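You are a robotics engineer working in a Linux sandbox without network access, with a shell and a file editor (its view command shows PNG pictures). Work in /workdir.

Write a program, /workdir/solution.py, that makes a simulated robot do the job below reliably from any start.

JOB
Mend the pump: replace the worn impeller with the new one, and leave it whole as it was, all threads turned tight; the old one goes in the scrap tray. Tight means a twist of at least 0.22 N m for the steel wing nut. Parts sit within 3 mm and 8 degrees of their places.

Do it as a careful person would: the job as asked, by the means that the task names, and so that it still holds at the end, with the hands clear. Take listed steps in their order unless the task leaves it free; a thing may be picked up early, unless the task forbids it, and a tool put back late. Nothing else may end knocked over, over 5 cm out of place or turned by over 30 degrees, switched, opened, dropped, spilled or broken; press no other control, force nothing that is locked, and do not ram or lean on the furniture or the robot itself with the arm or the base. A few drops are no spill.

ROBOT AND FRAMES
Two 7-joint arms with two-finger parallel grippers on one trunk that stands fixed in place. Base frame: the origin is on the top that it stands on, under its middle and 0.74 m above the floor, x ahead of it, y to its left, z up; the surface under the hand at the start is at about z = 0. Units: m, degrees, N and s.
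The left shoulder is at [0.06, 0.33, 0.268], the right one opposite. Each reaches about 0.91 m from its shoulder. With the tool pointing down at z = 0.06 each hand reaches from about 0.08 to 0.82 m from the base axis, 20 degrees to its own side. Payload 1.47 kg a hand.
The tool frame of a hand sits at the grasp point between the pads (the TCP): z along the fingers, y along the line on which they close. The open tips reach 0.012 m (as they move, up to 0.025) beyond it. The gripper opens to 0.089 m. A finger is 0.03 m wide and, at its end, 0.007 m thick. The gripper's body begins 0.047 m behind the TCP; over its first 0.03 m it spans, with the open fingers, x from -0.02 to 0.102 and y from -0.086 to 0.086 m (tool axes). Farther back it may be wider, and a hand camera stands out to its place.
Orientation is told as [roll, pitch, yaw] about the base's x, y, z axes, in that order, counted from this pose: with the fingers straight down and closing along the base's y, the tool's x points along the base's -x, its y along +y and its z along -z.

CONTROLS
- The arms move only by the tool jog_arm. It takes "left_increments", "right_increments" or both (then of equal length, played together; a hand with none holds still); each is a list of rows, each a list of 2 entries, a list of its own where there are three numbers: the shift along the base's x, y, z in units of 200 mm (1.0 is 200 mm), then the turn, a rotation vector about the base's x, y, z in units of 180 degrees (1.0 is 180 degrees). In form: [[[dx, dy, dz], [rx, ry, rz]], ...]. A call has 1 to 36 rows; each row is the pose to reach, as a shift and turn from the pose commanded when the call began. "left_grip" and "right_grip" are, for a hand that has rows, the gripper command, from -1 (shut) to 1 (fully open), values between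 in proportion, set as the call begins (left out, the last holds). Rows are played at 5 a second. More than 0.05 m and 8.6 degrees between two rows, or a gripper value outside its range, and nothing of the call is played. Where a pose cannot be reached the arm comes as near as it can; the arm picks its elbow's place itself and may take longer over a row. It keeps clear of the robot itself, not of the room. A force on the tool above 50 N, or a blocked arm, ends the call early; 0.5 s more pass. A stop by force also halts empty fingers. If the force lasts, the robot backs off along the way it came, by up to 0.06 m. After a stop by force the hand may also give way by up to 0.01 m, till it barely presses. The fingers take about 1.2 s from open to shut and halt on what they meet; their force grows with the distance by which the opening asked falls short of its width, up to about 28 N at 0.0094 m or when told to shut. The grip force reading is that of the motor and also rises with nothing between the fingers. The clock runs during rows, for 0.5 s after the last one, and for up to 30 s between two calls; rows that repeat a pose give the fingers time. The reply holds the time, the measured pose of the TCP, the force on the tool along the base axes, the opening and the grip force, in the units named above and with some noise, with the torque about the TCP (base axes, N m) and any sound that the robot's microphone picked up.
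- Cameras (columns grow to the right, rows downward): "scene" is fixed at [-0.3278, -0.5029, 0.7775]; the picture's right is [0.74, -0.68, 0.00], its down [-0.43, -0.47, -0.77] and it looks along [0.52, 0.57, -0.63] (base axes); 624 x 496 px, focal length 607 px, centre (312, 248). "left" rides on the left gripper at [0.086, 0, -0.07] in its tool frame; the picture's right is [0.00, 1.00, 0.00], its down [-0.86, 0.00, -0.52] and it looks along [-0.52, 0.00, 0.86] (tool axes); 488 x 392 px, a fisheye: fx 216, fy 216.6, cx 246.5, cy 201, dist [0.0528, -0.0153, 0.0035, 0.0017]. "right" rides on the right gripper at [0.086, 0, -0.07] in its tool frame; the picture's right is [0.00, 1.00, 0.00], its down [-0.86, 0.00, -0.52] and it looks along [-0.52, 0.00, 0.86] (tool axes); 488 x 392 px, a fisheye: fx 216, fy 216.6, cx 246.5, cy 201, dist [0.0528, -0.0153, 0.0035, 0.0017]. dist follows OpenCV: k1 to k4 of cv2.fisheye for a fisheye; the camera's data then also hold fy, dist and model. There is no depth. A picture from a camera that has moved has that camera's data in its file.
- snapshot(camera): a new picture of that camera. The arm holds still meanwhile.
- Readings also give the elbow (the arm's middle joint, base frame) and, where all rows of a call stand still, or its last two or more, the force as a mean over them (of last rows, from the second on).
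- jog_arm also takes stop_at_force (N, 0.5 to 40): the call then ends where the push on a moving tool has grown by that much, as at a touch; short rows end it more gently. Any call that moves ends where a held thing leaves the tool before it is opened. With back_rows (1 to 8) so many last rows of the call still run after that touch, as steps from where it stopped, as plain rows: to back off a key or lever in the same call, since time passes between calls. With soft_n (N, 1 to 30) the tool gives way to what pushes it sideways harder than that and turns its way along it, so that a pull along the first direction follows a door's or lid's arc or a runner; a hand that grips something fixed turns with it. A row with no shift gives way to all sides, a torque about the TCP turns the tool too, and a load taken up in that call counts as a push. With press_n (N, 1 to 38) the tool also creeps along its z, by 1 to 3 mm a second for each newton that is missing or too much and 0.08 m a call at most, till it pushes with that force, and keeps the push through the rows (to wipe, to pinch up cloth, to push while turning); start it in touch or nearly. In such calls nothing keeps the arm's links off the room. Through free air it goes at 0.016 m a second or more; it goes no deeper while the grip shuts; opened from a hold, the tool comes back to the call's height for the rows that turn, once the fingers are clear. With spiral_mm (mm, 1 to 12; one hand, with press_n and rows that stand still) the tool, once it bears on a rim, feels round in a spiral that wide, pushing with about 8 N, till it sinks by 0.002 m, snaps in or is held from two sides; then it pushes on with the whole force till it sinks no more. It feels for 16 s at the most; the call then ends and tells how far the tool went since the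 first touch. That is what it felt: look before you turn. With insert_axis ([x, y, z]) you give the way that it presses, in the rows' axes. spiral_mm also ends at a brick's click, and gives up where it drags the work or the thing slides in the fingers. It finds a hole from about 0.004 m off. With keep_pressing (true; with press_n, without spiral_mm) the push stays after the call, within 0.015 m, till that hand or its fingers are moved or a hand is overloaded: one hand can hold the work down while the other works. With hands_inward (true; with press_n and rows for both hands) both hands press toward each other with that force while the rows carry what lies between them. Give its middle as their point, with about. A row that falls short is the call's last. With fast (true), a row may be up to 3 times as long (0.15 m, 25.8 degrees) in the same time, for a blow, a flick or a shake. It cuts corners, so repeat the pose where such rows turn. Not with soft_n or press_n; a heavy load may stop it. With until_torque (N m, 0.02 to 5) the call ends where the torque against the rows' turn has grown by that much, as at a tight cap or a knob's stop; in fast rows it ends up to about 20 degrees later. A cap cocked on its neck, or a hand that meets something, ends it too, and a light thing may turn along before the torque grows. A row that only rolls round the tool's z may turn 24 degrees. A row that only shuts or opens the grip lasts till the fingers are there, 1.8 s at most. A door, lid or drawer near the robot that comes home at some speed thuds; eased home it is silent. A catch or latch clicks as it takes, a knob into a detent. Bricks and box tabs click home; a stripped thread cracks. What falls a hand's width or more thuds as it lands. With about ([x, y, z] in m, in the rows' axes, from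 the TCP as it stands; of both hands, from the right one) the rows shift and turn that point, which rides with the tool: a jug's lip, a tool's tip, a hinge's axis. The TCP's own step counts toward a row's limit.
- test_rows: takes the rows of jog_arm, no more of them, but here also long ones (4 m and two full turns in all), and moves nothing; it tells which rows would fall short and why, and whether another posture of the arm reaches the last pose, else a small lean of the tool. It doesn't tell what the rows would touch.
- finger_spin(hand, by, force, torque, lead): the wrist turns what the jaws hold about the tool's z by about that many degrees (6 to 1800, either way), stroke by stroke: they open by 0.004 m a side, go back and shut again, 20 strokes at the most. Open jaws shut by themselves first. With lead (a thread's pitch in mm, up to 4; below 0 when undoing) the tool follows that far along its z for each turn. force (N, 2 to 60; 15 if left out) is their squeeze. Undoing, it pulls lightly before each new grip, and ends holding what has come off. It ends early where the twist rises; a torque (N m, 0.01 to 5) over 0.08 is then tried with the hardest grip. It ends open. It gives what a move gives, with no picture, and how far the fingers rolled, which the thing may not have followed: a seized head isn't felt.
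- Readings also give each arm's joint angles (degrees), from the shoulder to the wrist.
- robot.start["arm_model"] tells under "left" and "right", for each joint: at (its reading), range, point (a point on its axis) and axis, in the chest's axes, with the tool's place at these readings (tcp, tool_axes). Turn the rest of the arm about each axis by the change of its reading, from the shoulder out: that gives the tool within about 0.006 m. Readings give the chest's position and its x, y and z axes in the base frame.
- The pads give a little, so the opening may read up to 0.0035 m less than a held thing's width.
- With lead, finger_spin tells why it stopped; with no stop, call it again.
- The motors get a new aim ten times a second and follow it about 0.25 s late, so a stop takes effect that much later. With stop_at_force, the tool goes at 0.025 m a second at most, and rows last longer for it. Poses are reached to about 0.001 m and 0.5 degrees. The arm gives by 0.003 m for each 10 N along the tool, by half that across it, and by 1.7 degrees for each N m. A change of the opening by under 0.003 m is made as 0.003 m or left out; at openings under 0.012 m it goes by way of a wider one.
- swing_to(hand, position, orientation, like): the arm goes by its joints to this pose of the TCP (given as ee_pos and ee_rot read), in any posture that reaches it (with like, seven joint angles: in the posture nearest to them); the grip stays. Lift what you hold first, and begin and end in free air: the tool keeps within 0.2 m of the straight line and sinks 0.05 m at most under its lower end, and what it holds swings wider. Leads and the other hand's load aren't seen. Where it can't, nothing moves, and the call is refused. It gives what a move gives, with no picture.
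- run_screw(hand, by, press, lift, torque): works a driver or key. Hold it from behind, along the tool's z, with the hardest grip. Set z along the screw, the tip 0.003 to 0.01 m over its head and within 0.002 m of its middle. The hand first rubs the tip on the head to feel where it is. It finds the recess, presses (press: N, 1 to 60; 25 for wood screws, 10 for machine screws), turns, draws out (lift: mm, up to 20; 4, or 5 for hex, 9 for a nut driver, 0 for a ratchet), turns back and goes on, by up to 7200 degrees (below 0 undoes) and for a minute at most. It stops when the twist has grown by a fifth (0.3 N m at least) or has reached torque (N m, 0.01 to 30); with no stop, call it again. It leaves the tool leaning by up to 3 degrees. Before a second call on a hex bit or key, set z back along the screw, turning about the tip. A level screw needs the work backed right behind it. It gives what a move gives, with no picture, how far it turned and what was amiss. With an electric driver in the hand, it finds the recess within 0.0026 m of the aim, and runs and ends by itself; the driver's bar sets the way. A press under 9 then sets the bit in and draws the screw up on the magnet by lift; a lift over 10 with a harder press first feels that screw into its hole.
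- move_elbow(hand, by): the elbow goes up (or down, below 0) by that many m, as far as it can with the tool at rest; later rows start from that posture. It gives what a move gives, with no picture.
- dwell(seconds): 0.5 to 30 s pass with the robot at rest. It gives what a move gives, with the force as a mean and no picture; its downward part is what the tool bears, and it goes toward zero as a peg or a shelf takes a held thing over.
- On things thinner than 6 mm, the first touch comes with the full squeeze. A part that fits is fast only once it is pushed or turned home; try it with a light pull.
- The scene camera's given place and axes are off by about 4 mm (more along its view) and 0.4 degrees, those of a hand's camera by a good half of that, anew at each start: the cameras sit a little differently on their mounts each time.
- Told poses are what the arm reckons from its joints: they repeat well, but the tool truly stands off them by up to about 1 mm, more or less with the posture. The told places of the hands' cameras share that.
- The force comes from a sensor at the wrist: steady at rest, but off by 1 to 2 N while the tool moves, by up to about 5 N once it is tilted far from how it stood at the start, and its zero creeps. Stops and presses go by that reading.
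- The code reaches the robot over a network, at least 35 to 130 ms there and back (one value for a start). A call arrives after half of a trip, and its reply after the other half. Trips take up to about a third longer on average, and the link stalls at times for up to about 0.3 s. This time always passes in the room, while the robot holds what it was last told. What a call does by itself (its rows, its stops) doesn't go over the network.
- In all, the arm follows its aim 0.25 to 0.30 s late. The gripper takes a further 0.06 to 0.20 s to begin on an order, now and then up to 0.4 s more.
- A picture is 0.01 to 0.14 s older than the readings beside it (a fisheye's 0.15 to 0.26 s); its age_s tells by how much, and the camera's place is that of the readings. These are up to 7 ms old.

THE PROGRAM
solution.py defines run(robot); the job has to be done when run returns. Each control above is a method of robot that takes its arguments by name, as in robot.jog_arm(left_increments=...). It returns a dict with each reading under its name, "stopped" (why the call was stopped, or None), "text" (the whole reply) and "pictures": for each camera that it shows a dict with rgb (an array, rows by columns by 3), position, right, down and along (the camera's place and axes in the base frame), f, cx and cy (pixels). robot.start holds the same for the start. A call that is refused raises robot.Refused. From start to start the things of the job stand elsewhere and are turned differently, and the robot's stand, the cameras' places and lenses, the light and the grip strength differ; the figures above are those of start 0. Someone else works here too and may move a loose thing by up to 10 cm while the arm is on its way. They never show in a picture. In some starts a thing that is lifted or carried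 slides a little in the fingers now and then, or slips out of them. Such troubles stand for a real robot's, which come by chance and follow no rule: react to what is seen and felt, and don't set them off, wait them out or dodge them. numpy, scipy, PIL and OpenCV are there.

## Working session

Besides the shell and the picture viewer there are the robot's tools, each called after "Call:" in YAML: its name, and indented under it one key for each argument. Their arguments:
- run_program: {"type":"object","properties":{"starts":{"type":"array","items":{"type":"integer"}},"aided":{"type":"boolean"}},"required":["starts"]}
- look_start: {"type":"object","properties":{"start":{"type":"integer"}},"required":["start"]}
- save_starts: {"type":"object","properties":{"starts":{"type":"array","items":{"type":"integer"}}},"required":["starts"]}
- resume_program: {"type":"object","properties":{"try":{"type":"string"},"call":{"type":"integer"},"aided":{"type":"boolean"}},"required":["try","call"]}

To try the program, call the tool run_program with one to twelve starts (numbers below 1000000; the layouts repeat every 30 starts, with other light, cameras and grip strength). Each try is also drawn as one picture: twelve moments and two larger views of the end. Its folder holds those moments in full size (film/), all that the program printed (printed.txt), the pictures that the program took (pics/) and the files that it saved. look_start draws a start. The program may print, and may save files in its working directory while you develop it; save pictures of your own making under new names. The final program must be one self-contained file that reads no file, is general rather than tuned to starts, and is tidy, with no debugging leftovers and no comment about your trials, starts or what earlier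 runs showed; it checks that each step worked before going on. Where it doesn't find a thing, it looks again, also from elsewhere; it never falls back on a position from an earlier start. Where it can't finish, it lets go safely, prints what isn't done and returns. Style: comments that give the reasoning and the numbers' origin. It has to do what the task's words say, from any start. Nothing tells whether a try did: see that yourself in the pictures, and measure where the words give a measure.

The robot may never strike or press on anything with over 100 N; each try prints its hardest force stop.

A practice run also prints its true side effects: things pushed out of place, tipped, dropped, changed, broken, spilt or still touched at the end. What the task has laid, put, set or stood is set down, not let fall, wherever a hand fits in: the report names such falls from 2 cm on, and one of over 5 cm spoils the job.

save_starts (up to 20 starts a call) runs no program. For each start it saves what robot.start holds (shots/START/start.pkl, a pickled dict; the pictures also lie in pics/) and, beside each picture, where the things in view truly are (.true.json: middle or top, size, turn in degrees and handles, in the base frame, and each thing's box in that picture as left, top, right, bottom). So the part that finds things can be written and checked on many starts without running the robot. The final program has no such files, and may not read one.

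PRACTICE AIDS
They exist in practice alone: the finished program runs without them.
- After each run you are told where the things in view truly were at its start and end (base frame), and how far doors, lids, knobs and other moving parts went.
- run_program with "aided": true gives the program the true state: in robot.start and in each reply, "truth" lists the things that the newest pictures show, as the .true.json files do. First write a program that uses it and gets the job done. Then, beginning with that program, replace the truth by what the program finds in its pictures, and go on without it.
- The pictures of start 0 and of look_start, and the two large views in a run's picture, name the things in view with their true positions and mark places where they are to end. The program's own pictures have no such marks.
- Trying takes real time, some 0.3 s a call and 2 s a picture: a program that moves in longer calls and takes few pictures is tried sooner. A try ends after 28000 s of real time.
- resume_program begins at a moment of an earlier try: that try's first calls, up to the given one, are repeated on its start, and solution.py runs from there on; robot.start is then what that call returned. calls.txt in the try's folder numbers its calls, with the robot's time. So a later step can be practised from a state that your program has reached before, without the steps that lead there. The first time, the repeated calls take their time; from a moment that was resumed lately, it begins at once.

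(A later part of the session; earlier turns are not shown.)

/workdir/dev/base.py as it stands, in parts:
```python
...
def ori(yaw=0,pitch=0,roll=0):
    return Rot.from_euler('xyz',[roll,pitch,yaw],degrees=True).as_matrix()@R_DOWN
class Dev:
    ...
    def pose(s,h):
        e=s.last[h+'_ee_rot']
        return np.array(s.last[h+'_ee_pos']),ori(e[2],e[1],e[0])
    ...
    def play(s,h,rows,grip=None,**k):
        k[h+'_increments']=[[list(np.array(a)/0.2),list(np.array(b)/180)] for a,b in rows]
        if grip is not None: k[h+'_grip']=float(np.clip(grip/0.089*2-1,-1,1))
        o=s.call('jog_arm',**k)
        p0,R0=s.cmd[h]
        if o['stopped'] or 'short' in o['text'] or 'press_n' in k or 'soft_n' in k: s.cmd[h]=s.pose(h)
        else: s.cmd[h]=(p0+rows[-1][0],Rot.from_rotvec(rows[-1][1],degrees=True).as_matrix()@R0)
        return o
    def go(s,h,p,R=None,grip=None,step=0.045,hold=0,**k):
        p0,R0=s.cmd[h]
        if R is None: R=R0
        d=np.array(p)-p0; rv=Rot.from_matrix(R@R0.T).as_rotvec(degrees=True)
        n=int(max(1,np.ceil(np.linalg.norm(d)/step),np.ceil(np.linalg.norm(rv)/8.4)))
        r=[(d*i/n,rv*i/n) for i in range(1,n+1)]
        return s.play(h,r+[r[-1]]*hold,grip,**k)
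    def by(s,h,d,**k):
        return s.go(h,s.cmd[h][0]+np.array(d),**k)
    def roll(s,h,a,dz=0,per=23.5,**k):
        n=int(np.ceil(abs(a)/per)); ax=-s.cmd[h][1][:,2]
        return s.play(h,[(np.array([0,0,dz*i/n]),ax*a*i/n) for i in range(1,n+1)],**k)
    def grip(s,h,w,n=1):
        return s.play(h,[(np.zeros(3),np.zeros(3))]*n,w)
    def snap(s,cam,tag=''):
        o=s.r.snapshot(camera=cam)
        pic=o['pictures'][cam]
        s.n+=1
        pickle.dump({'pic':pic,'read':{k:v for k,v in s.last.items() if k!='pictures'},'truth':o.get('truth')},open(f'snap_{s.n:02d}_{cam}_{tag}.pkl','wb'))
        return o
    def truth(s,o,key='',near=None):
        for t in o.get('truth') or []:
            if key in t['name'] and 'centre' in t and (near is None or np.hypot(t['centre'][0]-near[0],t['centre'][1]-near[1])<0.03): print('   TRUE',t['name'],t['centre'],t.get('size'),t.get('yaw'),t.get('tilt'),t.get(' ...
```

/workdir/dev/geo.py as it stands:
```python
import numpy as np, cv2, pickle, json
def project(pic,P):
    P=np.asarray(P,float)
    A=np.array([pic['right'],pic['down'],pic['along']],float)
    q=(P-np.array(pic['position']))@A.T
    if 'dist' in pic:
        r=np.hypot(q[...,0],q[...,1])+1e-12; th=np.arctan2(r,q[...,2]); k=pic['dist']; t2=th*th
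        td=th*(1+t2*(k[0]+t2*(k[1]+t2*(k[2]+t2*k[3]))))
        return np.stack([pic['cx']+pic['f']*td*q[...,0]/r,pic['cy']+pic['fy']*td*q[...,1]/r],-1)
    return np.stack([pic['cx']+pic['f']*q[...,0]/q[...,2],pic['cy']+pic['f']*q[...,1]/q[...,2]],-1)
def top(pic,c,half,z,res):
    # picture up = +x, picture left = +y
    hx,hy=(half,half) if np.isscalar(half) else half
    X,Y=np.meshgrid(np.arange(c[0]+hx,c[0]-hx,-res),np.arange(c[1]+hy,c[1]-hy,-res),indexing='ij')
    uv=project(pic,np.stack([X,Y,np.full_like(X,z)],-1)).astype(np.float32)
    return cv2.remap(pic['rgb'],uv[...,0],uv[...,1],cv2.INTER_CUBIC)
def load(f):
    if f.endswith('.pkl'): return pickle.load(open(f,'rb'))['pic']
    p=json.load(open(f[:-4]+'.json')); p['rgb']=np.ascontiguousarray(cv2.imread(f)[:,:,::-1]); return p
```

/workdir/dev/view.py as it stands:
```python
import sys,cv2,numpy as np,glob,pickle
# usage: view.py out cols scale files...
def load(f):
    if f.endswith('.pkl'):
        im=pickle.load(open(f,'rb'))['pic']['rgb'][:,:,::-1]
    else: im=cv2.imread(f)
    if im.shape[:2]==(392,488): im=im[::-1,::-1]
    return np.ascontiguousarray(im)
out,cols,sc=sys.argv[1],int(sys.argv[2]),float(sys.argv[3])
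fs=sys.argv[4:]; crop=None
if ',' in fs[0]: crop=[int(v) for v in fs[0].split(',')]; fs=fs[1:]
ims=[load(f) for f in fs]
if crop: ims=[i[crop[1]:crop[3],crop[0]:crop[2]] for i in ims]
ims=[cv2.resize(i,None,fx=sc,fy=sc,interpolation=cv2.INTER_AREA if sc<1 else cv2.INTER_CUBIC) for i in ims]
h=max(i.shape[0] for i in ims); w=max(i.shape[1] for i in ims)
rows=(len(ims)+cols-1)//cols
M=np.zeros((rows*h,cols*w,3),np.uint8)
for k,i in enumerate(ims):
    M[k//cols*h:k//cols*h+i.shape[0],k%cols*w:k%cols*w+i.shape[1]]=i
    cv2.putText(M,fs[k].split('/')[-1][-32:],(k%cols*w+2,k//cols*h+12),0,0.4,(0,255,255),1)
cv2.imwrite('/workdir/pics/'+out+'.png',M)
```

View /workdir/pics/a.png

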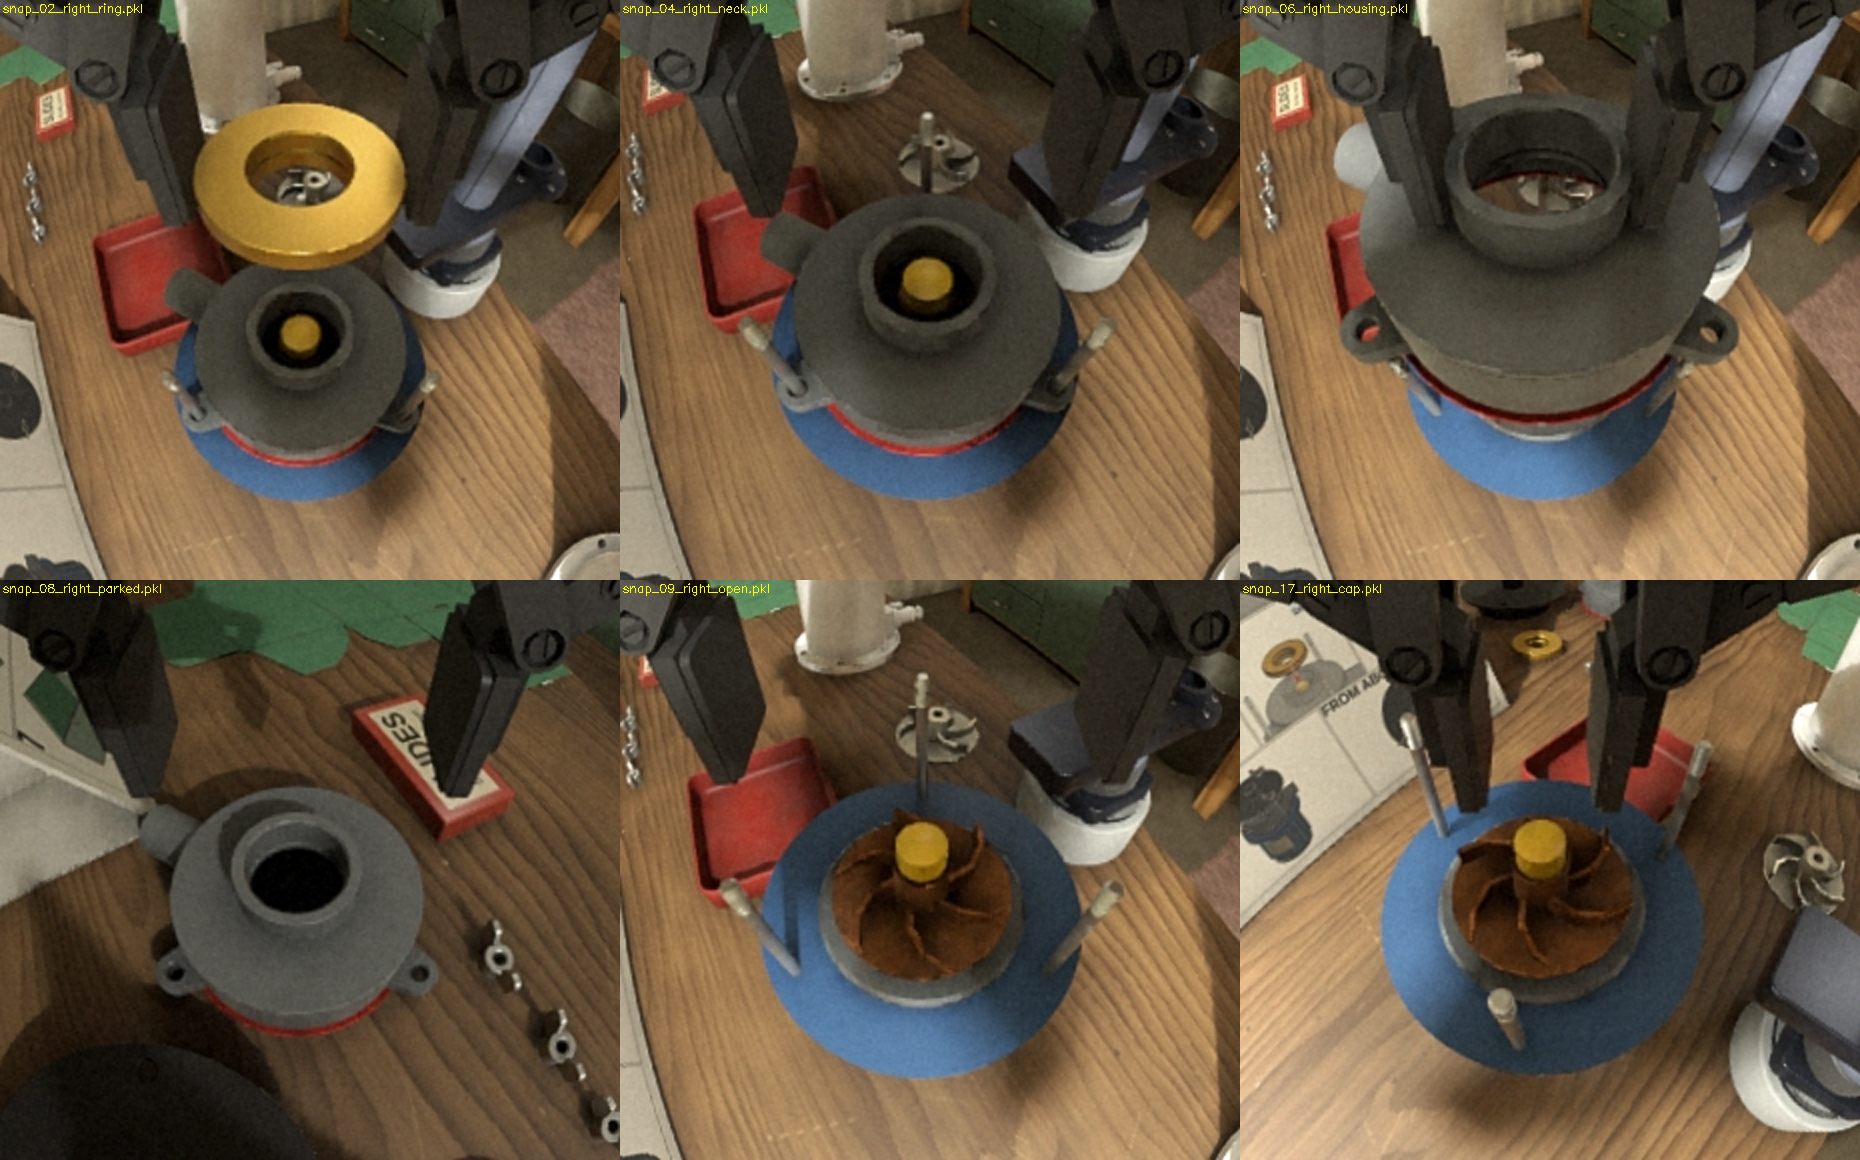

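View /workdir/pics/b.png

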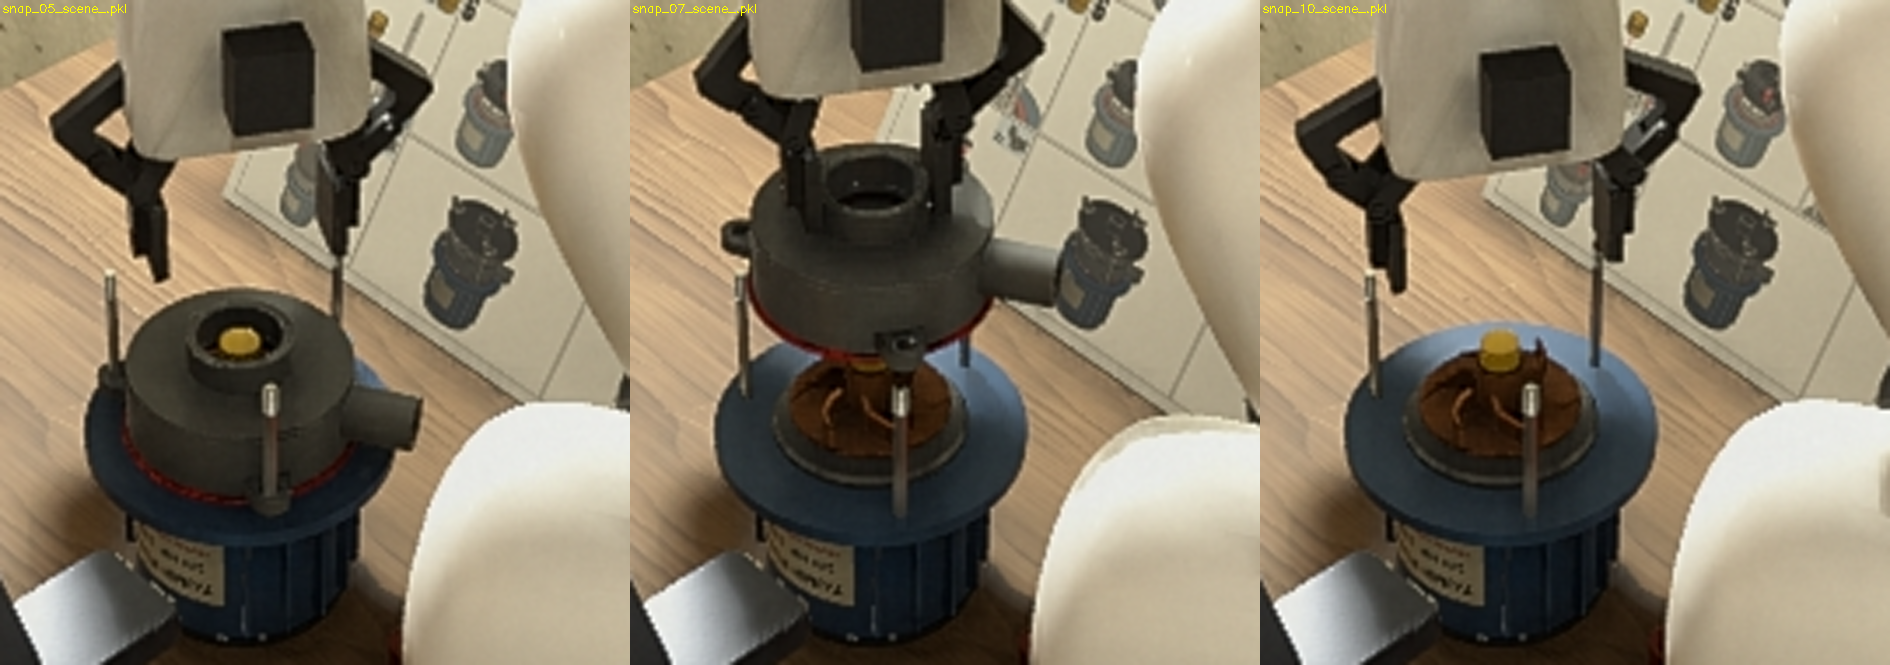

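```bash
cd /workdir; cat > dev/e8.py <<'E'
def run(robot):
    d=Dev(robot); H='right'
    C=np.array([0.175,0.05])
    def park(P,z,w):
        d.go(H,[*P,0.25],show=False)
        d.go(H,[*P,z+0.012],show=False)
        d.go(H,[*P,z-0.02],stop_at_force=2,step=0.004)
        d.grip(H,w)
        d.go(H,[*P,z+0.05],show=False)
        d.truth(d.snap(H,'parked'),'',P)
        d.go(H,[*P,0.25],show=False)
    d.go(H,[*C,0.21],ori(-120),grip=0.03,show=False)
    d.go(H,[*C,0.166],stop_at_force=5,hold=1)
    d.grip(H,0.0)
    for i in range(6):
        d.by(H,[0,0,0.001 if i<4 else 0.003],hold=1)
    d.truth(d.snap(H,'cap'),'',C)
    d.by(H,[0,0,0.03],stop_at_force=20,step=0.005)
    d.truth(d.snap(H,'cap'),'',C)
    d.go(H,[*C,0.25],show=False)
    park((0.30,0.0),0.028,0.03)
    d.go(H,[C[0]-0.03,C[1]-0.052,0.21],show=False,grip=0.06); d.snap(H,'shaft')
    d.go(H,[*C,0.20],show=False,grip=0.034); d.snap(H,'shaft')
    d.go(H,[*C,0.14],stop_at_force=2,step=0.004)
    d.by(H,[0,0,0.001])
    d.grip(H,0.0)
    d.snap(H,'imp')
    d.roll(H,20,until_torque=0.1)
    d.truth(d.snap(H,'imp'),'',C)
    for i in range(4):
        d.by(H,[0,0,0.001 if i<2 else 0.003],hold=1)
    d.by(H,[0,0,0.04],stop_at_force=20,step=0.005)
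    d.truth(d.snap(H,'imp'),'',C)
    d.go(H,[*C,0.25],ori(-120),show=False)
    park((0.225,-0.113),0.048,0.034)
    d.go(H,[C[0]-0.04,C[1]-0.07,0.19],show=False,grip=0.06); d.snap(H,'shaft')
    d.go(H,[*C,0.19],show=False); d.truth(d.snap(H,'shaft'),'',C)
    d.go(H,[*C,0.16],show=False); d.snap(H,'shaft')
    d.go(H,[*C,0.21],show=False)
    d.go(H,[*C,0.21],ori(-240),show=False); d.snap(H,'shaft')
    d.snap('scene')
    I=np.array([0.053,-0.136])
    d.go(H,[0.15,-0.1,0.25],ori(-180),show=False)
    d.go(H,[I[0],I[1],0.2],ori(-180))
    d.go(H,[I[0],I[1],0.09],ori(-180)); d.snap(H,'new')
    d.go(H,[I[0]-0.05,I[1],0.06],ori(-180)); d.snap(H,'new')
E
cat dev/base.py dev/e8.py > solution.py
```

```text
(no output)
```

Call:
resume_program:
  try: "runs/009_start0"
  call: 219
  aided: true

```text
start 0: the program ran to its end; ended at 454 s after 60 calls; force stops 0; side effects: none; picture: runs/010_start0/film.png
truly, at the start (base frame, m): pump gasket middle [0.175, 0.05, 0.101], turned -90.0 degrees; new impeller middle [0.053, -0.136, 0.013], turned 57.0 degrees; pump housing middle [0.184, 0.042, 0.129], turned -90.0 degrees; pump strainer middle [0.175, 0.05, 0.164], turned -90.0 degrees; steel wing nut middle [0.237, 0.05, 0.177], turned -90.0 degrees; steel wing nut middle [0.144, 0.104, 0.177], turned -90.0 degrees; steel wing nut middle [0.144, -0.004, 0.177], turned -90.0 degrees; scrap tray top [0.225, -0.113, 0.004], turned 84.0 degrees; pump leaflet middle [0.463, 0.07, 0.133], turned -92.0 degrees; pump motor middle [0.175, 0.05, 0.088], turned -90.0 degrees; scrap tray middle [0.225, -0.113, 0.014], turned -96.0 degrees
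truly, at the end (base frame, m): pump gasket middle [0.401, -0.411, 0.002], turned -90.0 degrees; new impeller middle [0.053, -0.136, 0.013], turned 57.0 degrees; pump housing middle [0.41, -0.419, 0.029], turned -90.0 degrees; wear ring middle [0.409, -0.235, 0.007], turned -89.0 degrees; pump strainer middle [0.519, -0.32, 0.025], turned -90.0 degrees; impeller cap middle [0.3, 0.0, 0.006], turned -90.0 degrees; steel wing nut middle [0.331, -0.242, 0.01], turned 88.0 degrees; steel wing nut middle [0.33, -0.29, 0.01], turned 71.0 degrees; steel wing nut middle [0.33, -0.342, 0.01], turned 70.0 degrees; worn impeller middle [0.225, -0.113, 0.017], turned -90.0 degrees; scrap tray top [0.225, -0.113, 0.004], turned 84.0 degrees; scrap tray middle [0.225, -0.113, 0.014], turned -96.0 degrees; pump motor middle [0.175, 0.05, 0.088], turned -90.0 degrees; slide box middle [0.28, -0.46, 0.01], turned -94.0 degrees
truly, parts that move: green mailer left lid wing turns from 90 (shut) to 0 (open) degrees: 0 at the start, 0 to 0 on the way, 0 at the end; green mailer left inner wall turns from 90 (shut) to 0 (open) degrees: -0 at the start, -0 to -0 on the way, -0 at the end; green mailer left back ear turns from 90 (shut) to 0 (open) degrees: 0 at the start, 0 to 0 on the way, 0 at the end; green mailer tuck flap turns from 90 (shut) to 0 (open) degrees: -0 at the start, -0 to -0 on the way, -0 at the end
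15] [0.0, 0.1, -100.0] F [0.1, -0.4, 0.7] T [0.03, -0.01, -0.02] w 0.0216 27.9 J [28, -11, 44, 138, 10, 49, -14]
   TRUE worn impeller [0.175, 0.05, 0.125] [0.076, 0.076, 0.026] -71.0 0 [0.112, 0.138]
   TRUE pump motor [0.175, 0.05, 0.088] [0.148, 0.148, 0.175] -90.0 0 [0.0, 0.175]
jog r t 423.4 (63) [0.1747, 0.0494, 0.1524] [0.0, 0.1, -100.2] F [-0.4, -0.4, 0.0] T [0.04, -0.04, -0.02] w 0.0216 27.6 J [28, -11, 44, 138, 10, 49, -14]
jog r t 424.5 (64) [0.1749, 0.0499, 0.1536] [0.0, 0.1, -100.2] F [-0.3, -0.4, 0.0] T [0.06, -0.03, -0.02] w 0.0216 27.4 J [28, -11, 44, 138, 10, 49, -14]
jog r t 425.5 (66) [0.1747, 0.0498, 0.1563] [0.1, 0.1, -100.2] F [-0.3, 0.0, -0.2] T [0.0, -0.03, -0.03] w 0.0216 27.8 J [28, -11, 44, 138, 10, 50, -14]
jog r t 426.5 (67) [0.1747, 0.05, 0.159] [0.0, 0.1, -100.2] F [-0.2, -0.5, 0.0] T [0.07, -0.02, -0.02] w 0.0216 27.5 J [28, -12, 43, 138, 10, 50, -15]
jog r t 428.9 (71) [0.1741, 0.05, 0.1996] [0.0, 0.1, -100.1] F [-0.4, -0.5, -0.4] T [0.06, -0.04, -0.02] w 0.0216 27.7 J [29, -16, 41, 134, 12, 58, -16]
   TRUE worn impeller [0.175, 0.05, 0.173] [0.076, 0.076, 0.026] -71.0 0 [0.16, 0.186]
   TRUE pump motor [0.175, 0.05, 0.088] [0.148, 0.148, 0.175] -90.0 0 [0.0, 0.175]
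jog r t 435.2 (83) [0.2251, -0.1125, 0.0434] [0.1, 0.2, -120.1] F [-0.1, 0.1, 1.0] T [0.0, 0.0, -0.02] w 0.0216 27.8 J [26, -16, 31, 168, 19, 26, -20]
   TEXT ["stopped in row 6 (right hand): the force on the tool changed by as much as was asked; the commanded pose now lies on the row's line, as far along as the tool got"]
jog r t 436.5 (85) [0.2251, -0.1125, 0.0433] [0.1, 0.2, -120.1] F [-0.2, -0.2, 0.7] T [0.03, -0.02, -0.02] w 0.0336 0.1 J [26, -16, 31, 168, 19, 26, -20]
   TRUE worn impeller [0.225, -0.113, 0.017] [0.076, 0.076, 0.026] -90.0 0 [0.004, 0.03]
   TRUE scrap tray [0.225, -0.113, 0.014] [0.125, 0.115, 0.028] -96.0 0 [0.0, 0.028]
   TRUE shaft seal [0.175, 0.05, 0.109] [0.024, 0.024, 0.006] -91.0 0 [0.106, 0.112]
   TRUE pump motor [0.175, 0.05, 0.088] [0.148, 0.148, 0.175] -90.0 0 [0.0, 0.175]
jog r t 451.1 (108) [0.0532, -0.1367, 0.1995] [-0.1, 0.3, -179.9] F [0.0, -0.2, 0.4] T [0.02, 0.01, -0.02] w 0.0596 0.2 J [46, -75, 34, 163, 32, 89, 55]
jog r t 452.9 (110) [0.0531, -0.1365, 0.0897] [0.2, 0.0, -179.9] F [0.1, -0.3, -0.1] T [0.02, 0.02, -0.01] w 0.0596 0.1 J [74, -54, 26, 179, 26, 55, 74]
jog r t 454.3 (113) [0.0032, -0.1365, 0.0601] [0.0, 0.2, -179.9] F [-0.4, 0.2, 0.5] T [-0.04, -0.04, -0.03] w 0.0596 0.1 J [92, -41, 23, 180, 23, 41, 91]
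```

```bash
cd /workdir; grep -v "gasket\|motor" runs/010_start0/printed.txt | sed 's/the force on the tool changed by.*//; s/J \[.*//' | cut -c1-170 | head -48; ls runs/010_start0/*.pkl | xargs -n1 basename | tr '\n' ' '
```

```text
jog r t 394.3 (4) [0.1743, 0.0503, 0.1667] [-0.1, -0.1, -120.2] F [0.0, -0.2, 0.5] T [0.01, 0.02, -0.02] w 0.03 0.0 
jog r t 395.7 (7) [0.1747, 0.0501, 0.1667] [0.0, -0.1, -120.3] F [1.3, -0.5, 0.3] T [-0.06, -0.04, -0.03] w 0.0181 27.9 
jog r t 396.7 (9) [0.1746, 0.0501, 0.1667] [0.1, -0.1, -120.3] F [2.6, -0.7, 0.4] T [-0.04, -0.08, -0.03] w 0.0181 27.6 
jog r t 397.8 (12) [0.1746, 0.0501, 0.1667] [0.1, -0.1, -120.3] F [3.2, 0.3, -2.0] T [0.01, -0.09, -0.02] w 0.0181 27.4 
jog r t 398.8 (14) [0.1746, 0.0501, 0.1667] [0.1, 0.0, -120.3] F [3.8, 1.5, -4.5] T [0.02, -0.1, -0.03] w 0.0181 28.1 
jog r t 399.8 (17) [0.1744, 0.0506, 0.1707] [0.0, 0.0, -120.2] F [0.8, -0.8, 0.0] T [-0.06, -0.02, -0.02] w 0.0181 27.6 
   TEXT ['heard: pop']
jog r t 400.8 (19) [0.1743, 0.0508, 0.1737] [-0.1, 0.0, -120.2] F [-0.1, -0.3, 0.1] T [0.03, 0.0, -0.02] w 0.0181 27.2 
jog r t 401.8 (21) [0.1745, 0.0504, 0.1759] [-0.1, -0.1, -120.2] F [0.0, -0.2, 0.2] T [0.02, 0.02, -0.02] w 0.0181 27.7 
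   TRUE impeller cap [0.175, 0.05, 0.154] [0.018, 0.018, 0.012] -90.0 0 [0.148, 0.161]
   TRUE worn impeller [0.175, 0.05, 0.125] [0.076, 0.076, 0.026] -90.0 0 [0.112, 0.138]
jog r t 403.8 (26) [0.1743, 0.0507, 0.2069] [-0.1, 0.0, -120.2] F [-0.2, -0.2, 0.3] T [0.02, -0.01, -0.02] w 0.0181 27.8 
   TRUE impeller cap [0.175, 0.051, 0.185] [0.018, 0.018, 0.012] -90.0 0 [0.179, 0.191]
   TRUE worn impeller [0.175, 0.05, 0.125] [0.076, 0.076, 0.026] -90.0 0 [0.112, 0.138]
jog r t 409.2 (36) [0.3, 0.0006, 0.0281] [-0.1, 0.0, -120.2] F [-0.5, -0.9, 0.5] T [0.08, -0.04, -0.01] w 0.0181 28.5 
   TEXT ["stopped in row 5 (right hand): 
jog r t 410.2 (37) [0.2991, 0.0012, 0.0281] [-0.1, 0.0, -120.2] F [0.0, -0.5, 0.2] T [0.06, 0.02, -0.01] w 0.03 0.1 
   TRUE impeller cap [0.3, 0.0, 0.006] [0.018, 0.018, 0.012] -90.0 0 [0.0, 0.013]
jog r t 419.1 (52) [0.1743, 0.0498, 0.1502] [0.0, 0.0, -120.2] F [-0.3, -0.6, 0.8] T [0.06, 0.02, -0.02] w 0.034 0.3 
   TEXT ["stopped in row 14 (right hand): 
jog r t 419.9 (54) [0.1745, 0.0498, 0.1514] [0.0, 0.1, -120.2] F [0.1, -0.2, 0.2] T [0.02, 0.03, -0.02] w 0.034 0.1 
jog r t 421.3 (56) [0.1745, 0.0499, 0.1515] [0.0, 0.1, -120.2] F [0.0, -0.5, 0.5] T [0.05, 0.01, -0.02] w 0.0216 27.9 
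jog r t 422.3 (60) [0.1749, 0.0497, 0.1515] [0.0, 0.1, -100.0] F [0.1, -0.4, 0.7] T [0.03, -0.01, -0.02] w 0.0216 27.9 
   TRUE worn impeller [0.175, 0.05, 0.125] [0.076, 0.076, 0.026] -71.0 0 [0.112, 0.138]
jog r t 423.4 (63) [0.1747, 0.0494, 0.1524] [0.0, 0.1, -100.2] F [-0.4, -0.4, 0.0] T [0.04, -0.04, -0.02] w 0.0216 27.6 
jog r t 424.5 (64) [0.1749, 0.0499, 0.1536] [0.0, 0.1, -100.2] F [-0.3, -0.4, 0.0] T [0.06, -0.03, -0.02] w 0.0216 27.4 
jog r t 425.5 (66) [0.1747, 0.0498, 0.1563] [0.1, 0.1, -100.2] F [-0.3, 0.0, -0.2] T [0.0, -0.03, -0.03] w 0.0216 27.8 
jog r t 426.5 (67) [0.1747, 0.05, 0.159] [0.0, 0.1, -100.2] F [-0.2, -0.5, 0.0] T [0.07, -0.02, -0.02] w 0.0216 27.5 
jog r t 428.9 (71) [0.1741, 0.05, 0.1996] [0.0, 0.1, -100.1] F [-0.4, -0.5, -0.4] T [0.06, -0.04, -0.02] w 0.0216 27.7 
   TRUE worn impeller [0.175, 0.05, 0.173] [0.076, 0.076, 0.026] -71.0 0 [0.16, 0.186]
jog r t 435.2 (83) [0.2251, -0.1125, 0.0434] [0.1, 0.2, -120.1] F [-0.1, 0.1, 1.0] T [0.0, 0.0, -0.02] w 0.0216 27.8 
   TEXT ["stopped in row 6 (right hand): 
jog r t 436.5 (85) [0.2251, -0.1125, 0.0433] [0.1, 0.2, -120.1] F [-0.2, -0.2, 0.7] T [0.03, -0.02, -0.02] w 0.0336 0.1 
   TRUE worn impeller [0.225, -0.113, 0.017] [0.076, 0.076, 0.026] -90.0 0 [0.004, 0.03]
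   TRUE scrap tray [0.225, -0.113, 0.014] [0.125, 0.115, 0.028] -96.0 0 [0.0, 0.028]
   TRUE shaft seal [0.175, 0.05, 0.109] [0.024, 0.024, 0.006] -91.0 0 [0.106, 0.112]
jog r t 451.1 (108) [0.0532, -0.1367, 0.1995] [-0.1, 0.3, -179.9] F [0.0, -0.2, 0.4] T [0.02, 0.01, -0.02] w 0.0596 0.2 
jog r t 452.9 (110) [0.0531, -0.1365, 0.0897] [0.2, 0.0, -179.9] F [0.1, -0.3, -0.1] T [0.02, 0.02, -0.01] w 0.0596 0.1 
jog r t 454.3 (113) [0.0032, -0.1365, 0.0601] [0.0, 0.2, -179.9] F [-0.4, 0.2, 0.5] T [-0.04, -0.04, -0.03] w 0.0596 0.1 
snap_01_right_cap.pkl snap_02_right_cap.pkl snap_03_right_parked.pkl snap_04_right_shaft.pkl snap_05_right_shaft.pkl snap_06_right_imp.pkl snap_07_right_imp.pkl snap_08_right_imp.pkl snap_09_right_parked.pkl snap_10_right_shaft.pkl snap_11_right_shaft.pkl snap_12_right_shaft.pkl snap_13_right_shaft.pkl snap_14_scene_.pkl snap_15_right_new.pkl snap_16_right_new.pkl 
```

```bash
cd /workdir/runs/010_start0; python3 ../../dev/view.py a 4 2.8 160,110,330,300 snap_03* snap_05* snap_06* snap_08* snap_10* snap_11* snap_12* snap_13* snap_09* snap_15* snap_16* snap_04*; cd /workdir;  python3 - <<'E'
import sys; sys.path.insert(0,'dev')
from geo import *
d='runs/010_start0/'
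ims=[top(load(d+f),c,0.02,z,0.0001) for f,c,z in [('snap_15_right_new.pkl',(0.053,-0.136),0.026),('snap_16_right_new.pkl',(0.053,-0.136),0.026),('snap_04_right_shaft.pkl',(0.175,0.05),0.14),('snap_10_right_shaft.pkl',(0.175,0.05),0.146)]]
cv2.imwrite('pics/b.png',np.hstack([i[:400,:400] for i in ims])[:,:,::-1])
E
```

```text
(no output)
```

View /workdir/pics/a.png

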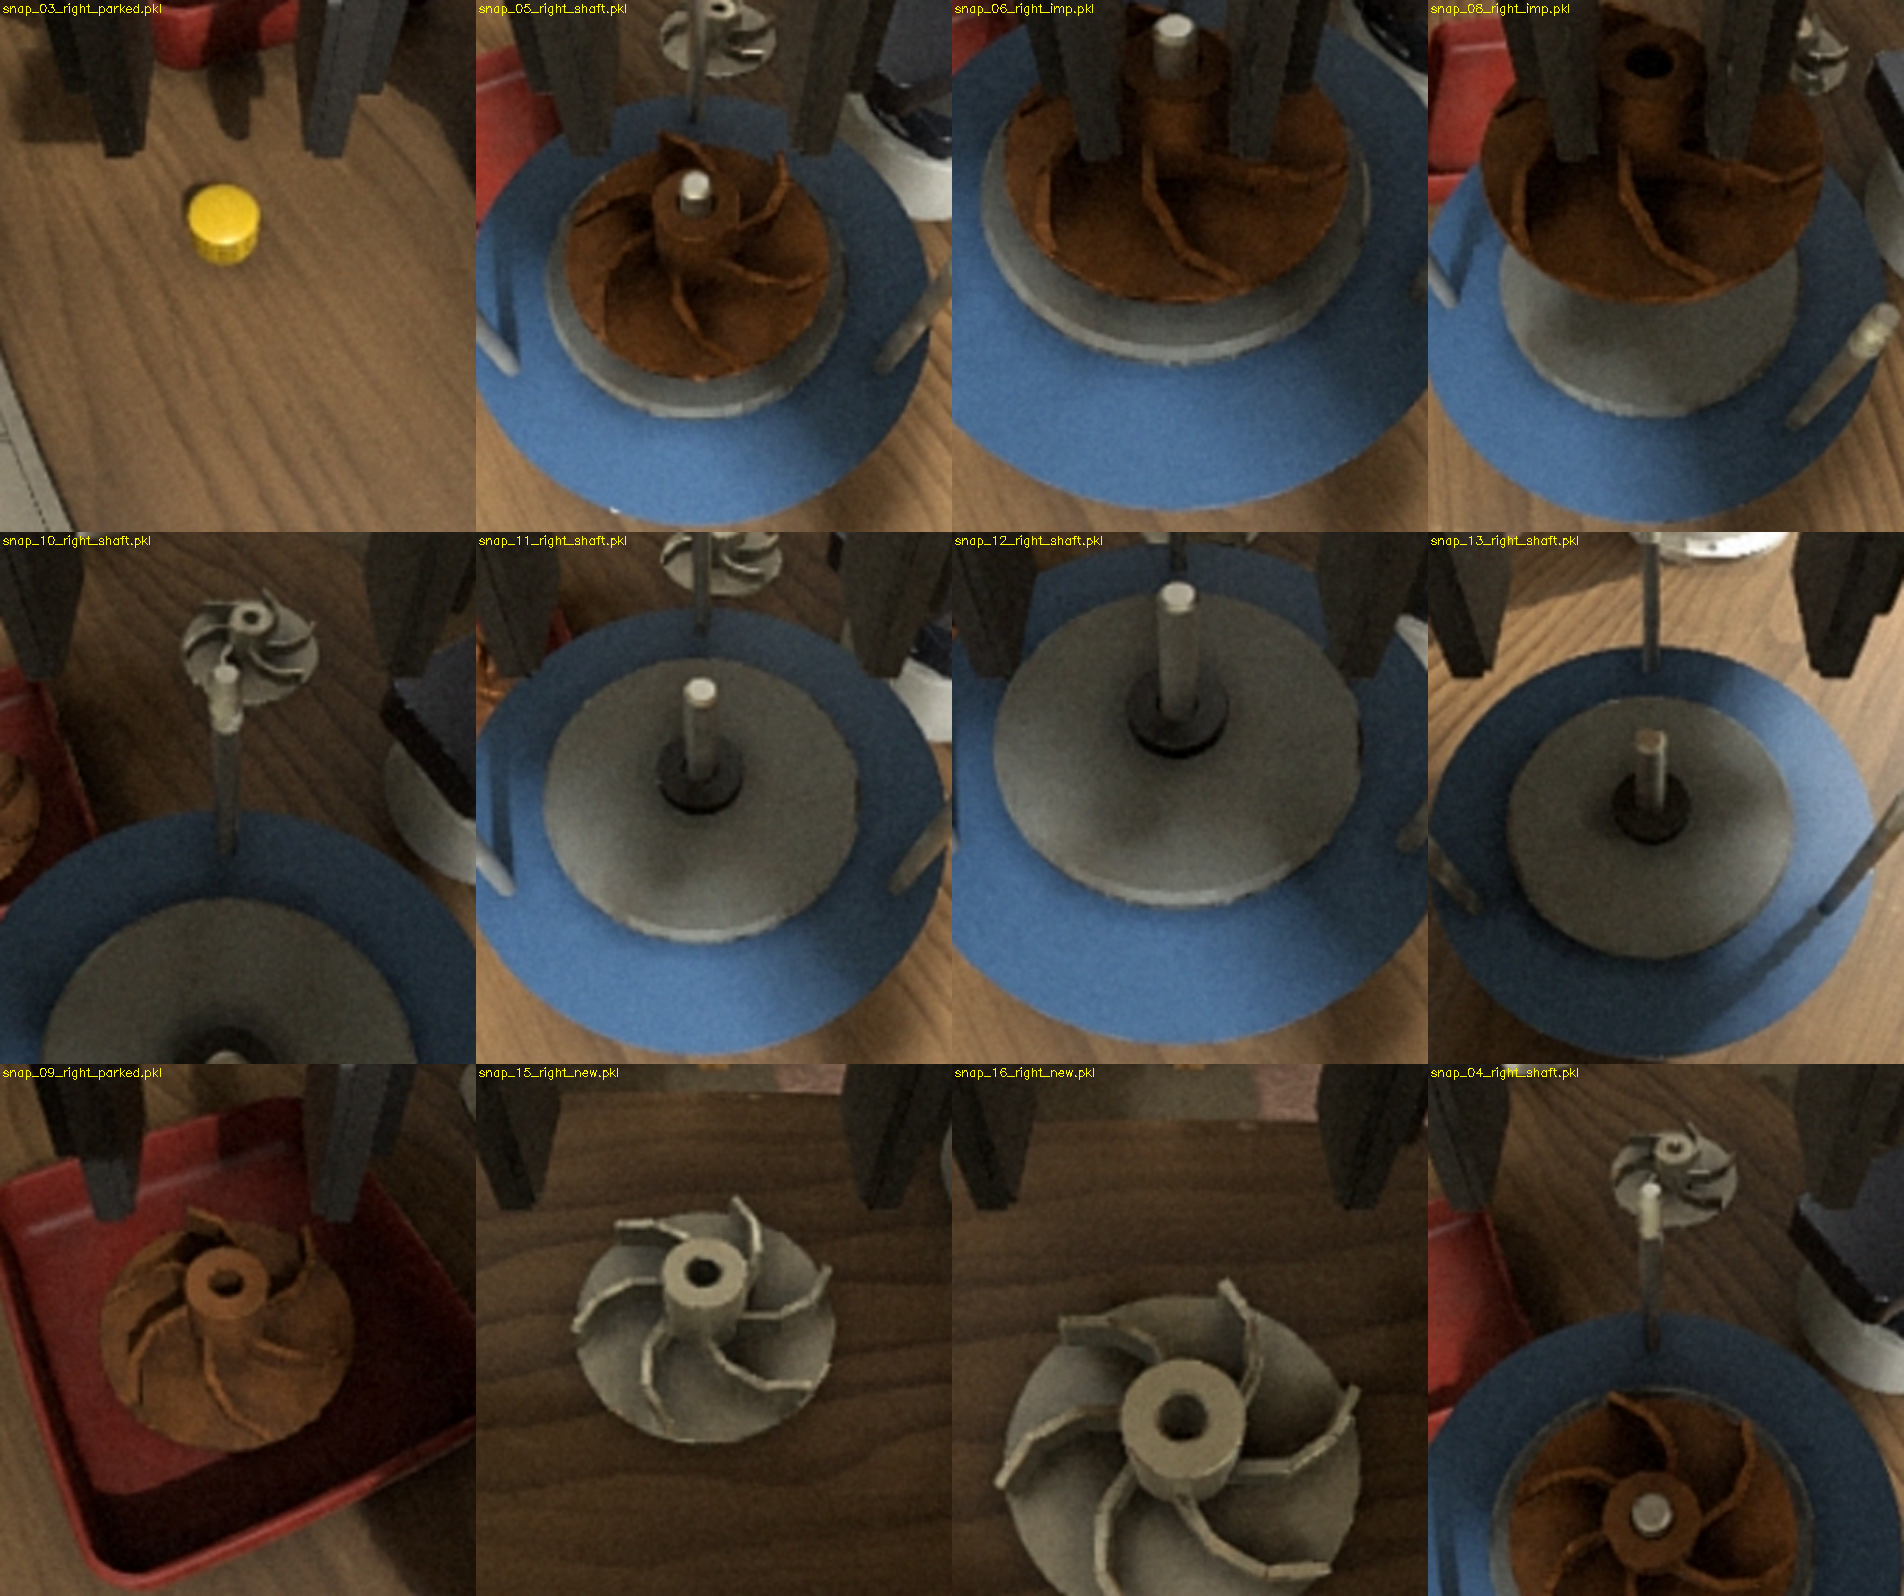

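View /workdir/pics/b.png

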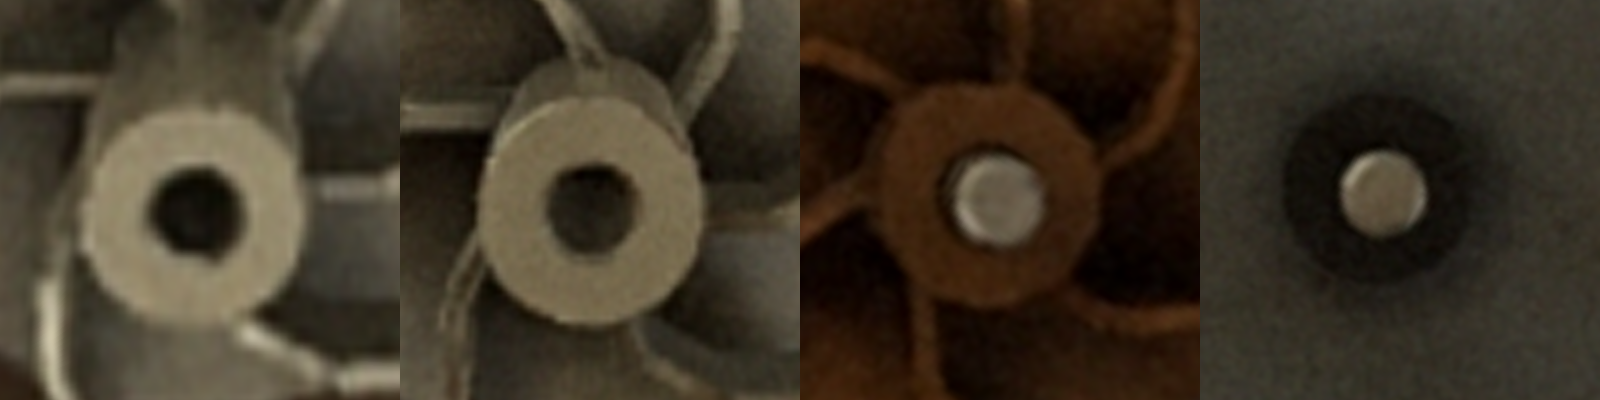

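```bash
cd /workdir; cat > dev/e9.py <<'E'
def run(robot):
    d=Dev(robot); H='right'
    C=np.array([0.175,0.05])
    def fix(p,tol=0.0003):
        for i in range(3):
            e=np.array(p)-d.pose(H)[0]
            if np.hypot(*e[:2])<tol: break
            d.by(H,[e[0]*0.7,e[1]*0.7,0],show=False)
        print('   fix',i,np.round((np.array(p)-d.pose(H)[0])*1000,1))
    def pick(P,z,w,yaw):
        d.go(H,[*P,0.27],ori(yaw),grip=w,show=False)
        d.go(H,[*P,z+0.03],show=False)
        d.go(H,[*P,z],stop_at_force=5,show=False); fix([*P,z])
        d.grip(H,0.0)
        d.go(H,[*P,0.27],show=False)
        d.snap(H,'held')
    def put(P,z0,z1,w,F,name,yaw):
        d.go(H,[*P,0.27],ori(yaw),show=False)
        d.go(H,[*P,z0],show=False); fix([*P,z0]); d.snap(H,'over')
        o=d.go(H,[*P,z1-0.004],stop_at_force=4,step=0.003)
        if o['right_ee_pos'][2]>z1+0.003:
            d.play(H,[(np.zeros(3),np.zeros(3))]*2,press_n=F,spiral_mm=3)
            d.go(H,[*d.cmd[H][0][:2],z1-0.004],stop_at_force=4,step=0.003)
        d.truth(d.snap(H,'in'),name,P)
        if w: 
            d.grip(H,w); d.go(H,[*P,0.27],show=False)
    I=np.array([0.053,-0.136])
    d.go(H,[*I,0.07],grip=0.036,show=False)
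    d.go(H,[*I,0.0404],stop_at_force=3); fix([*I,0.0404])
    d.grip(H,0.0)
    d.go(H,[*I,0.2],show=False); d.snap(H,'held')
    d.go(H,[0.16,-0.1,0.25],show=False)
    put(C,0.192,0.1524,0.034,8,'imp',-120)
    pick((0.2999,0.0005),0.0281,0.032,-120)
    put(C,0.18,0.1667,0,12,'cap',-120)
    for i in range(4): d.by(H,[0,0,-0.0015],hold=1)
    d.truth(d.snap(H,'in'),'cap',C)
    d.grip(H,0.03); d.go(H,[*C,0.27],show=False)
    pick((0.4014,-0.4105),0.0654,0.066,-120)
    d.go(H,[0.28,-0.2,0.27],show=False)
    put(C,0.243,0.1654,0.066,8,'',-120)
    pick((0.4092,-0.2348),0.0282,0.072,-120)
    d.go(H,[0.28,-0.2,0.27],show=False)
    put(C,0.19,0.1762,0.072,8,'ring',-120)
    d.go(H,[0.28,-0.25,0.27],show=False)
    pick((0.5194,-0.3198),0.0577,0.05,-90)
    d.go(H,[0.28,-0.25,0.27],show=False)
    put(C,0.23,0.1964,0.05,8,'strainer',-90)
    pick((0.3312,-0.2415),0.0285,0.03,-90)
    N=C+[0.062,0]
    d.go(H,[*N,0.25],show=False)
    d.roll(H,140,show=False)
    d.go(H,[*N,0.21],show=False); fix([*N,0.21]); d.snap(H,'over')
    d.go(H,[*N,0.197],stop_at_force=3,step=0.002)
    for i in range(4):
        d.roll(H,-90,-0.00025); d.truth(d.snap(H,'nut'),'nut',N)
    d.by(H,[0,0,0.003],stop_at_force=3,step=0.0015)
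E
cat dev/base.py dev/e9.py > solution.py; tail -1 runs/010_start0/calls.txt
```

```text
279 454.4 s snapshot
```

Call:
resume_program:
  try: "runs/010_start0"
  call: 278
  aided: true

```text
start 0: the program ran to its end; ended at 641 s after 121 calls; force stops 1, the hardest at 50 N; side effects: su nut0 is still touched; picture: runs/011_start0/film.png
truly, at the start (base frame, m): pump gasket middle [0.175, 0.05, 0.101], turned -90.0 degrees; new impeller middle [0.053, -0.136, 0.013], turned 57.0 degrees; pump housing middle [0.184, 0.042, 0.129], turned -90.0 degrees; pump strainer middle [0.175, 0.05, 0.164], turned -90.0 degrees; steel wing nut middle [0.237, 0.05, 0.177], turned -90.0 degrees; steel wing nut middle [0.144, 0.104, 0.177], turned -90.0 degrees; steel wing nut middle [0.144, -0.004, 0.177], turned -90.0 degrees; scrap tray top [0.225, -0.113, 0.004], turned 84.0 degrees; pump leaflet middle [0.463, 0.07, 0.133], turned -92.0 degrees; pump motor middle [0.175, 0.05, 0.088], turned -90.0 degrees; scrap tray middle [0.225, -0.113, 0.014], turned -96.0 degrees
truly, at the end (base frame, m): pump gasket middle [0.175, 0.049, 0.102], turned -90.0 degrees; new impeller middle [0.053, -0.136, 0.013], turned 57.0 degrees; pump housing middle [0.184, 0.041, 0.129], turned -90.0 degrees; wear ring middle [0.175, 0.05, 0.155], turned -89.0 degrees; pump strainer middle [0.176, 0.051, 0.164], turned -90.0 degrees; impeller cap middle [0.3, 0.0, 0.006], turned -90.0 degrees; steel wing nut middle [0.237, 0.049, 0.182], turned -133.0 degrees; steel wing nut middle [0.33, -0.29, 0.01], turned 71.0 degrees; steel wing nut middle [0.33, -0.342, 0.01], turned 70.0 degrees; worn impeller middle [0.225, -0.113, 0.017], turned -90.0 degrees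; scrap tray top [0.225, -0.113, 0.004], turned 84.0 degrees; pump motor middle [0.175, 0.05, 0.088], turned -90.0 degrees; pump leaflet middle [0.466, 0.078, 0.133], turned -91.0 degrees; scrap tray middle [0.225, -0.113, 0.014], turned -96.0 degrees
truly, parts that move: green mailer left inner wall turns from 90 (shut) to 0 (open) degrees: -0 at the start, -0 to -0 on the way, -0 at the end; green mailer left wall top turns from 90 (shut) to 0 (open) degrees: -0 at the start, -0 to -0 on the way, -0 at the end; green mailer left lid wing turns from 90 (shut) to 0 (open) degrees: 0 at the start, 0 to 0 on the way, 0 at the end; green mailer tuck flap turns from 90 (shut) to 0 (open) degrees: -0 at the start, -0 to -0 on the way, -0 at the end
d; the commanded pose now lies on the row's line, as far along as the tool got"]
   TRUE pump strainer [0.175, 0.051, 0.164] [0.146, 0.146, 0.05] -90.0 0 [0.139, 0.189]
jog r t 614.4 (248) [0.1751, 0.0501, 0.1973] [0.0, 0.0, -90.0] F [-0.1, -0.4, 0.4] T [0.05, 0.0, -0.03] w 0.05 0.0 J [70, -11, 2, 134, 0, 56, -17]
   TEXT ['stops so far: 1, the hardest at 50 N']
   fix 0 [0.2 0.1 0.3]
jog r t 622.7 (254) [0.3309, -0.2416, 0.0282] [0.0, 0.1, -90.0] F [0.1, -0.2, 0.7] T [0.02, 0.04, -0.02] w 0.0148 27.4 J [58, -10, -45, 166, -19, 22, -58]
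   TEXT ['stops so far: 1, the hardest at 50 N']
   fix 1 [ 0.1 -0.1  0.2]
jog r t 632.7 (275) [0.2371, 0.0502, 0.2013] [0.1, -0.1, 49.7] F [-0.3, -0.5, 0.6] T [0.07, -0.05, -0.03] w 0.0148 28.5 J [79, -8, -13, 130, -2, 57, -163]
   TEXT ['stops so far: 1, the hardest at 50 N', "stopped in row 6 (right hand): the force on the tool changed by as much as was asked; the commanded pose now lies on the row's line, as far along as the tool got"]
jog r t 634.1 (281) [0.2372, 0.0495, 0.2011] [0.1, 0.2, -39.8] F [0.2, -1.0, 0.7] T [0.08, -0.03, 0.0] w 0.0148 28.0 J [70, -8, -5, 130, 0, 57, -74]
   TEXT ['stops so far: 1, the hardest at 50 N']
   TRUE steel wing nut [0.237, 0.05, 0.182] [0.035, 0.015, 0.02] 137.0 0 [0.173, 0.192]
jog r t 635.7 (287) [0.2364, 0.0495, 0.2008] [0.1, 0.3, -130.0] F [-0.7, -0.2, 0.4] T [0.06, 0.03, -0.02] w 0.0148 28.4 J [62, -8, 2, 130, 0, 57, 15]
   TEXT ['stops so far: 1, the hardest at 50 N']
   TRUE steel wing nut [0.237, 0.05, 0.182] [0.035, 0.015, 0.02] 47.0 0 [0.172, 0.192]
jog r t 637.2 (294) [0.2363, 0.05, 0.2006] [-0.3, 0.2, 140.0] F [-1.5, 1.4, 0.1] T [0.09, 0.03, -0.03] w 0.0148 28.5 J [60, -8, 5, 130, 0, 57, 104]
   TEXT ['stops so far: 1, the hardest at 50 N']
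   TRUE steel wing nut [0.237, 0.049, 0.182] [0.035, 0.015, 0.02] -43.0 0 [0.172, 0.192]
jog r t 639.8 (302) [0.2369, 0.0501, 0.1997] [0.3, 0.0, 50.1] F [0.4, 0.8, -2.4] T [0.09, 0.01, -0.02] w 0.0148 28.0 J [-9, -23, 68, 129, 25, 62, 174]
   TEXT ['stops so far: 1, the hardest at 50 N']
   TRUE steel wing nut [0.237, 0.049, 0.182] [0.035, 0.015, 0.02] -133.0 0 [0.172, 0.191]
jog r t 641.0 (306) [0.2369, 0.0501, 0.1997] [0.2, 0.0, 50.2] F [-0.5, -0.2, 0.0] T [0.02, 0.0, -0.03] w 0.0148 27.5 J [-9, -23, 68, 129, 25, 62, 174]
   TEXT ['stops so far: 1, the hardest at 50 N', "stopped in row 2 (right hand): the force on the tool changed by as much as was asked; the commanded pose now lies on the row's line, as far along as the tool got"]
```

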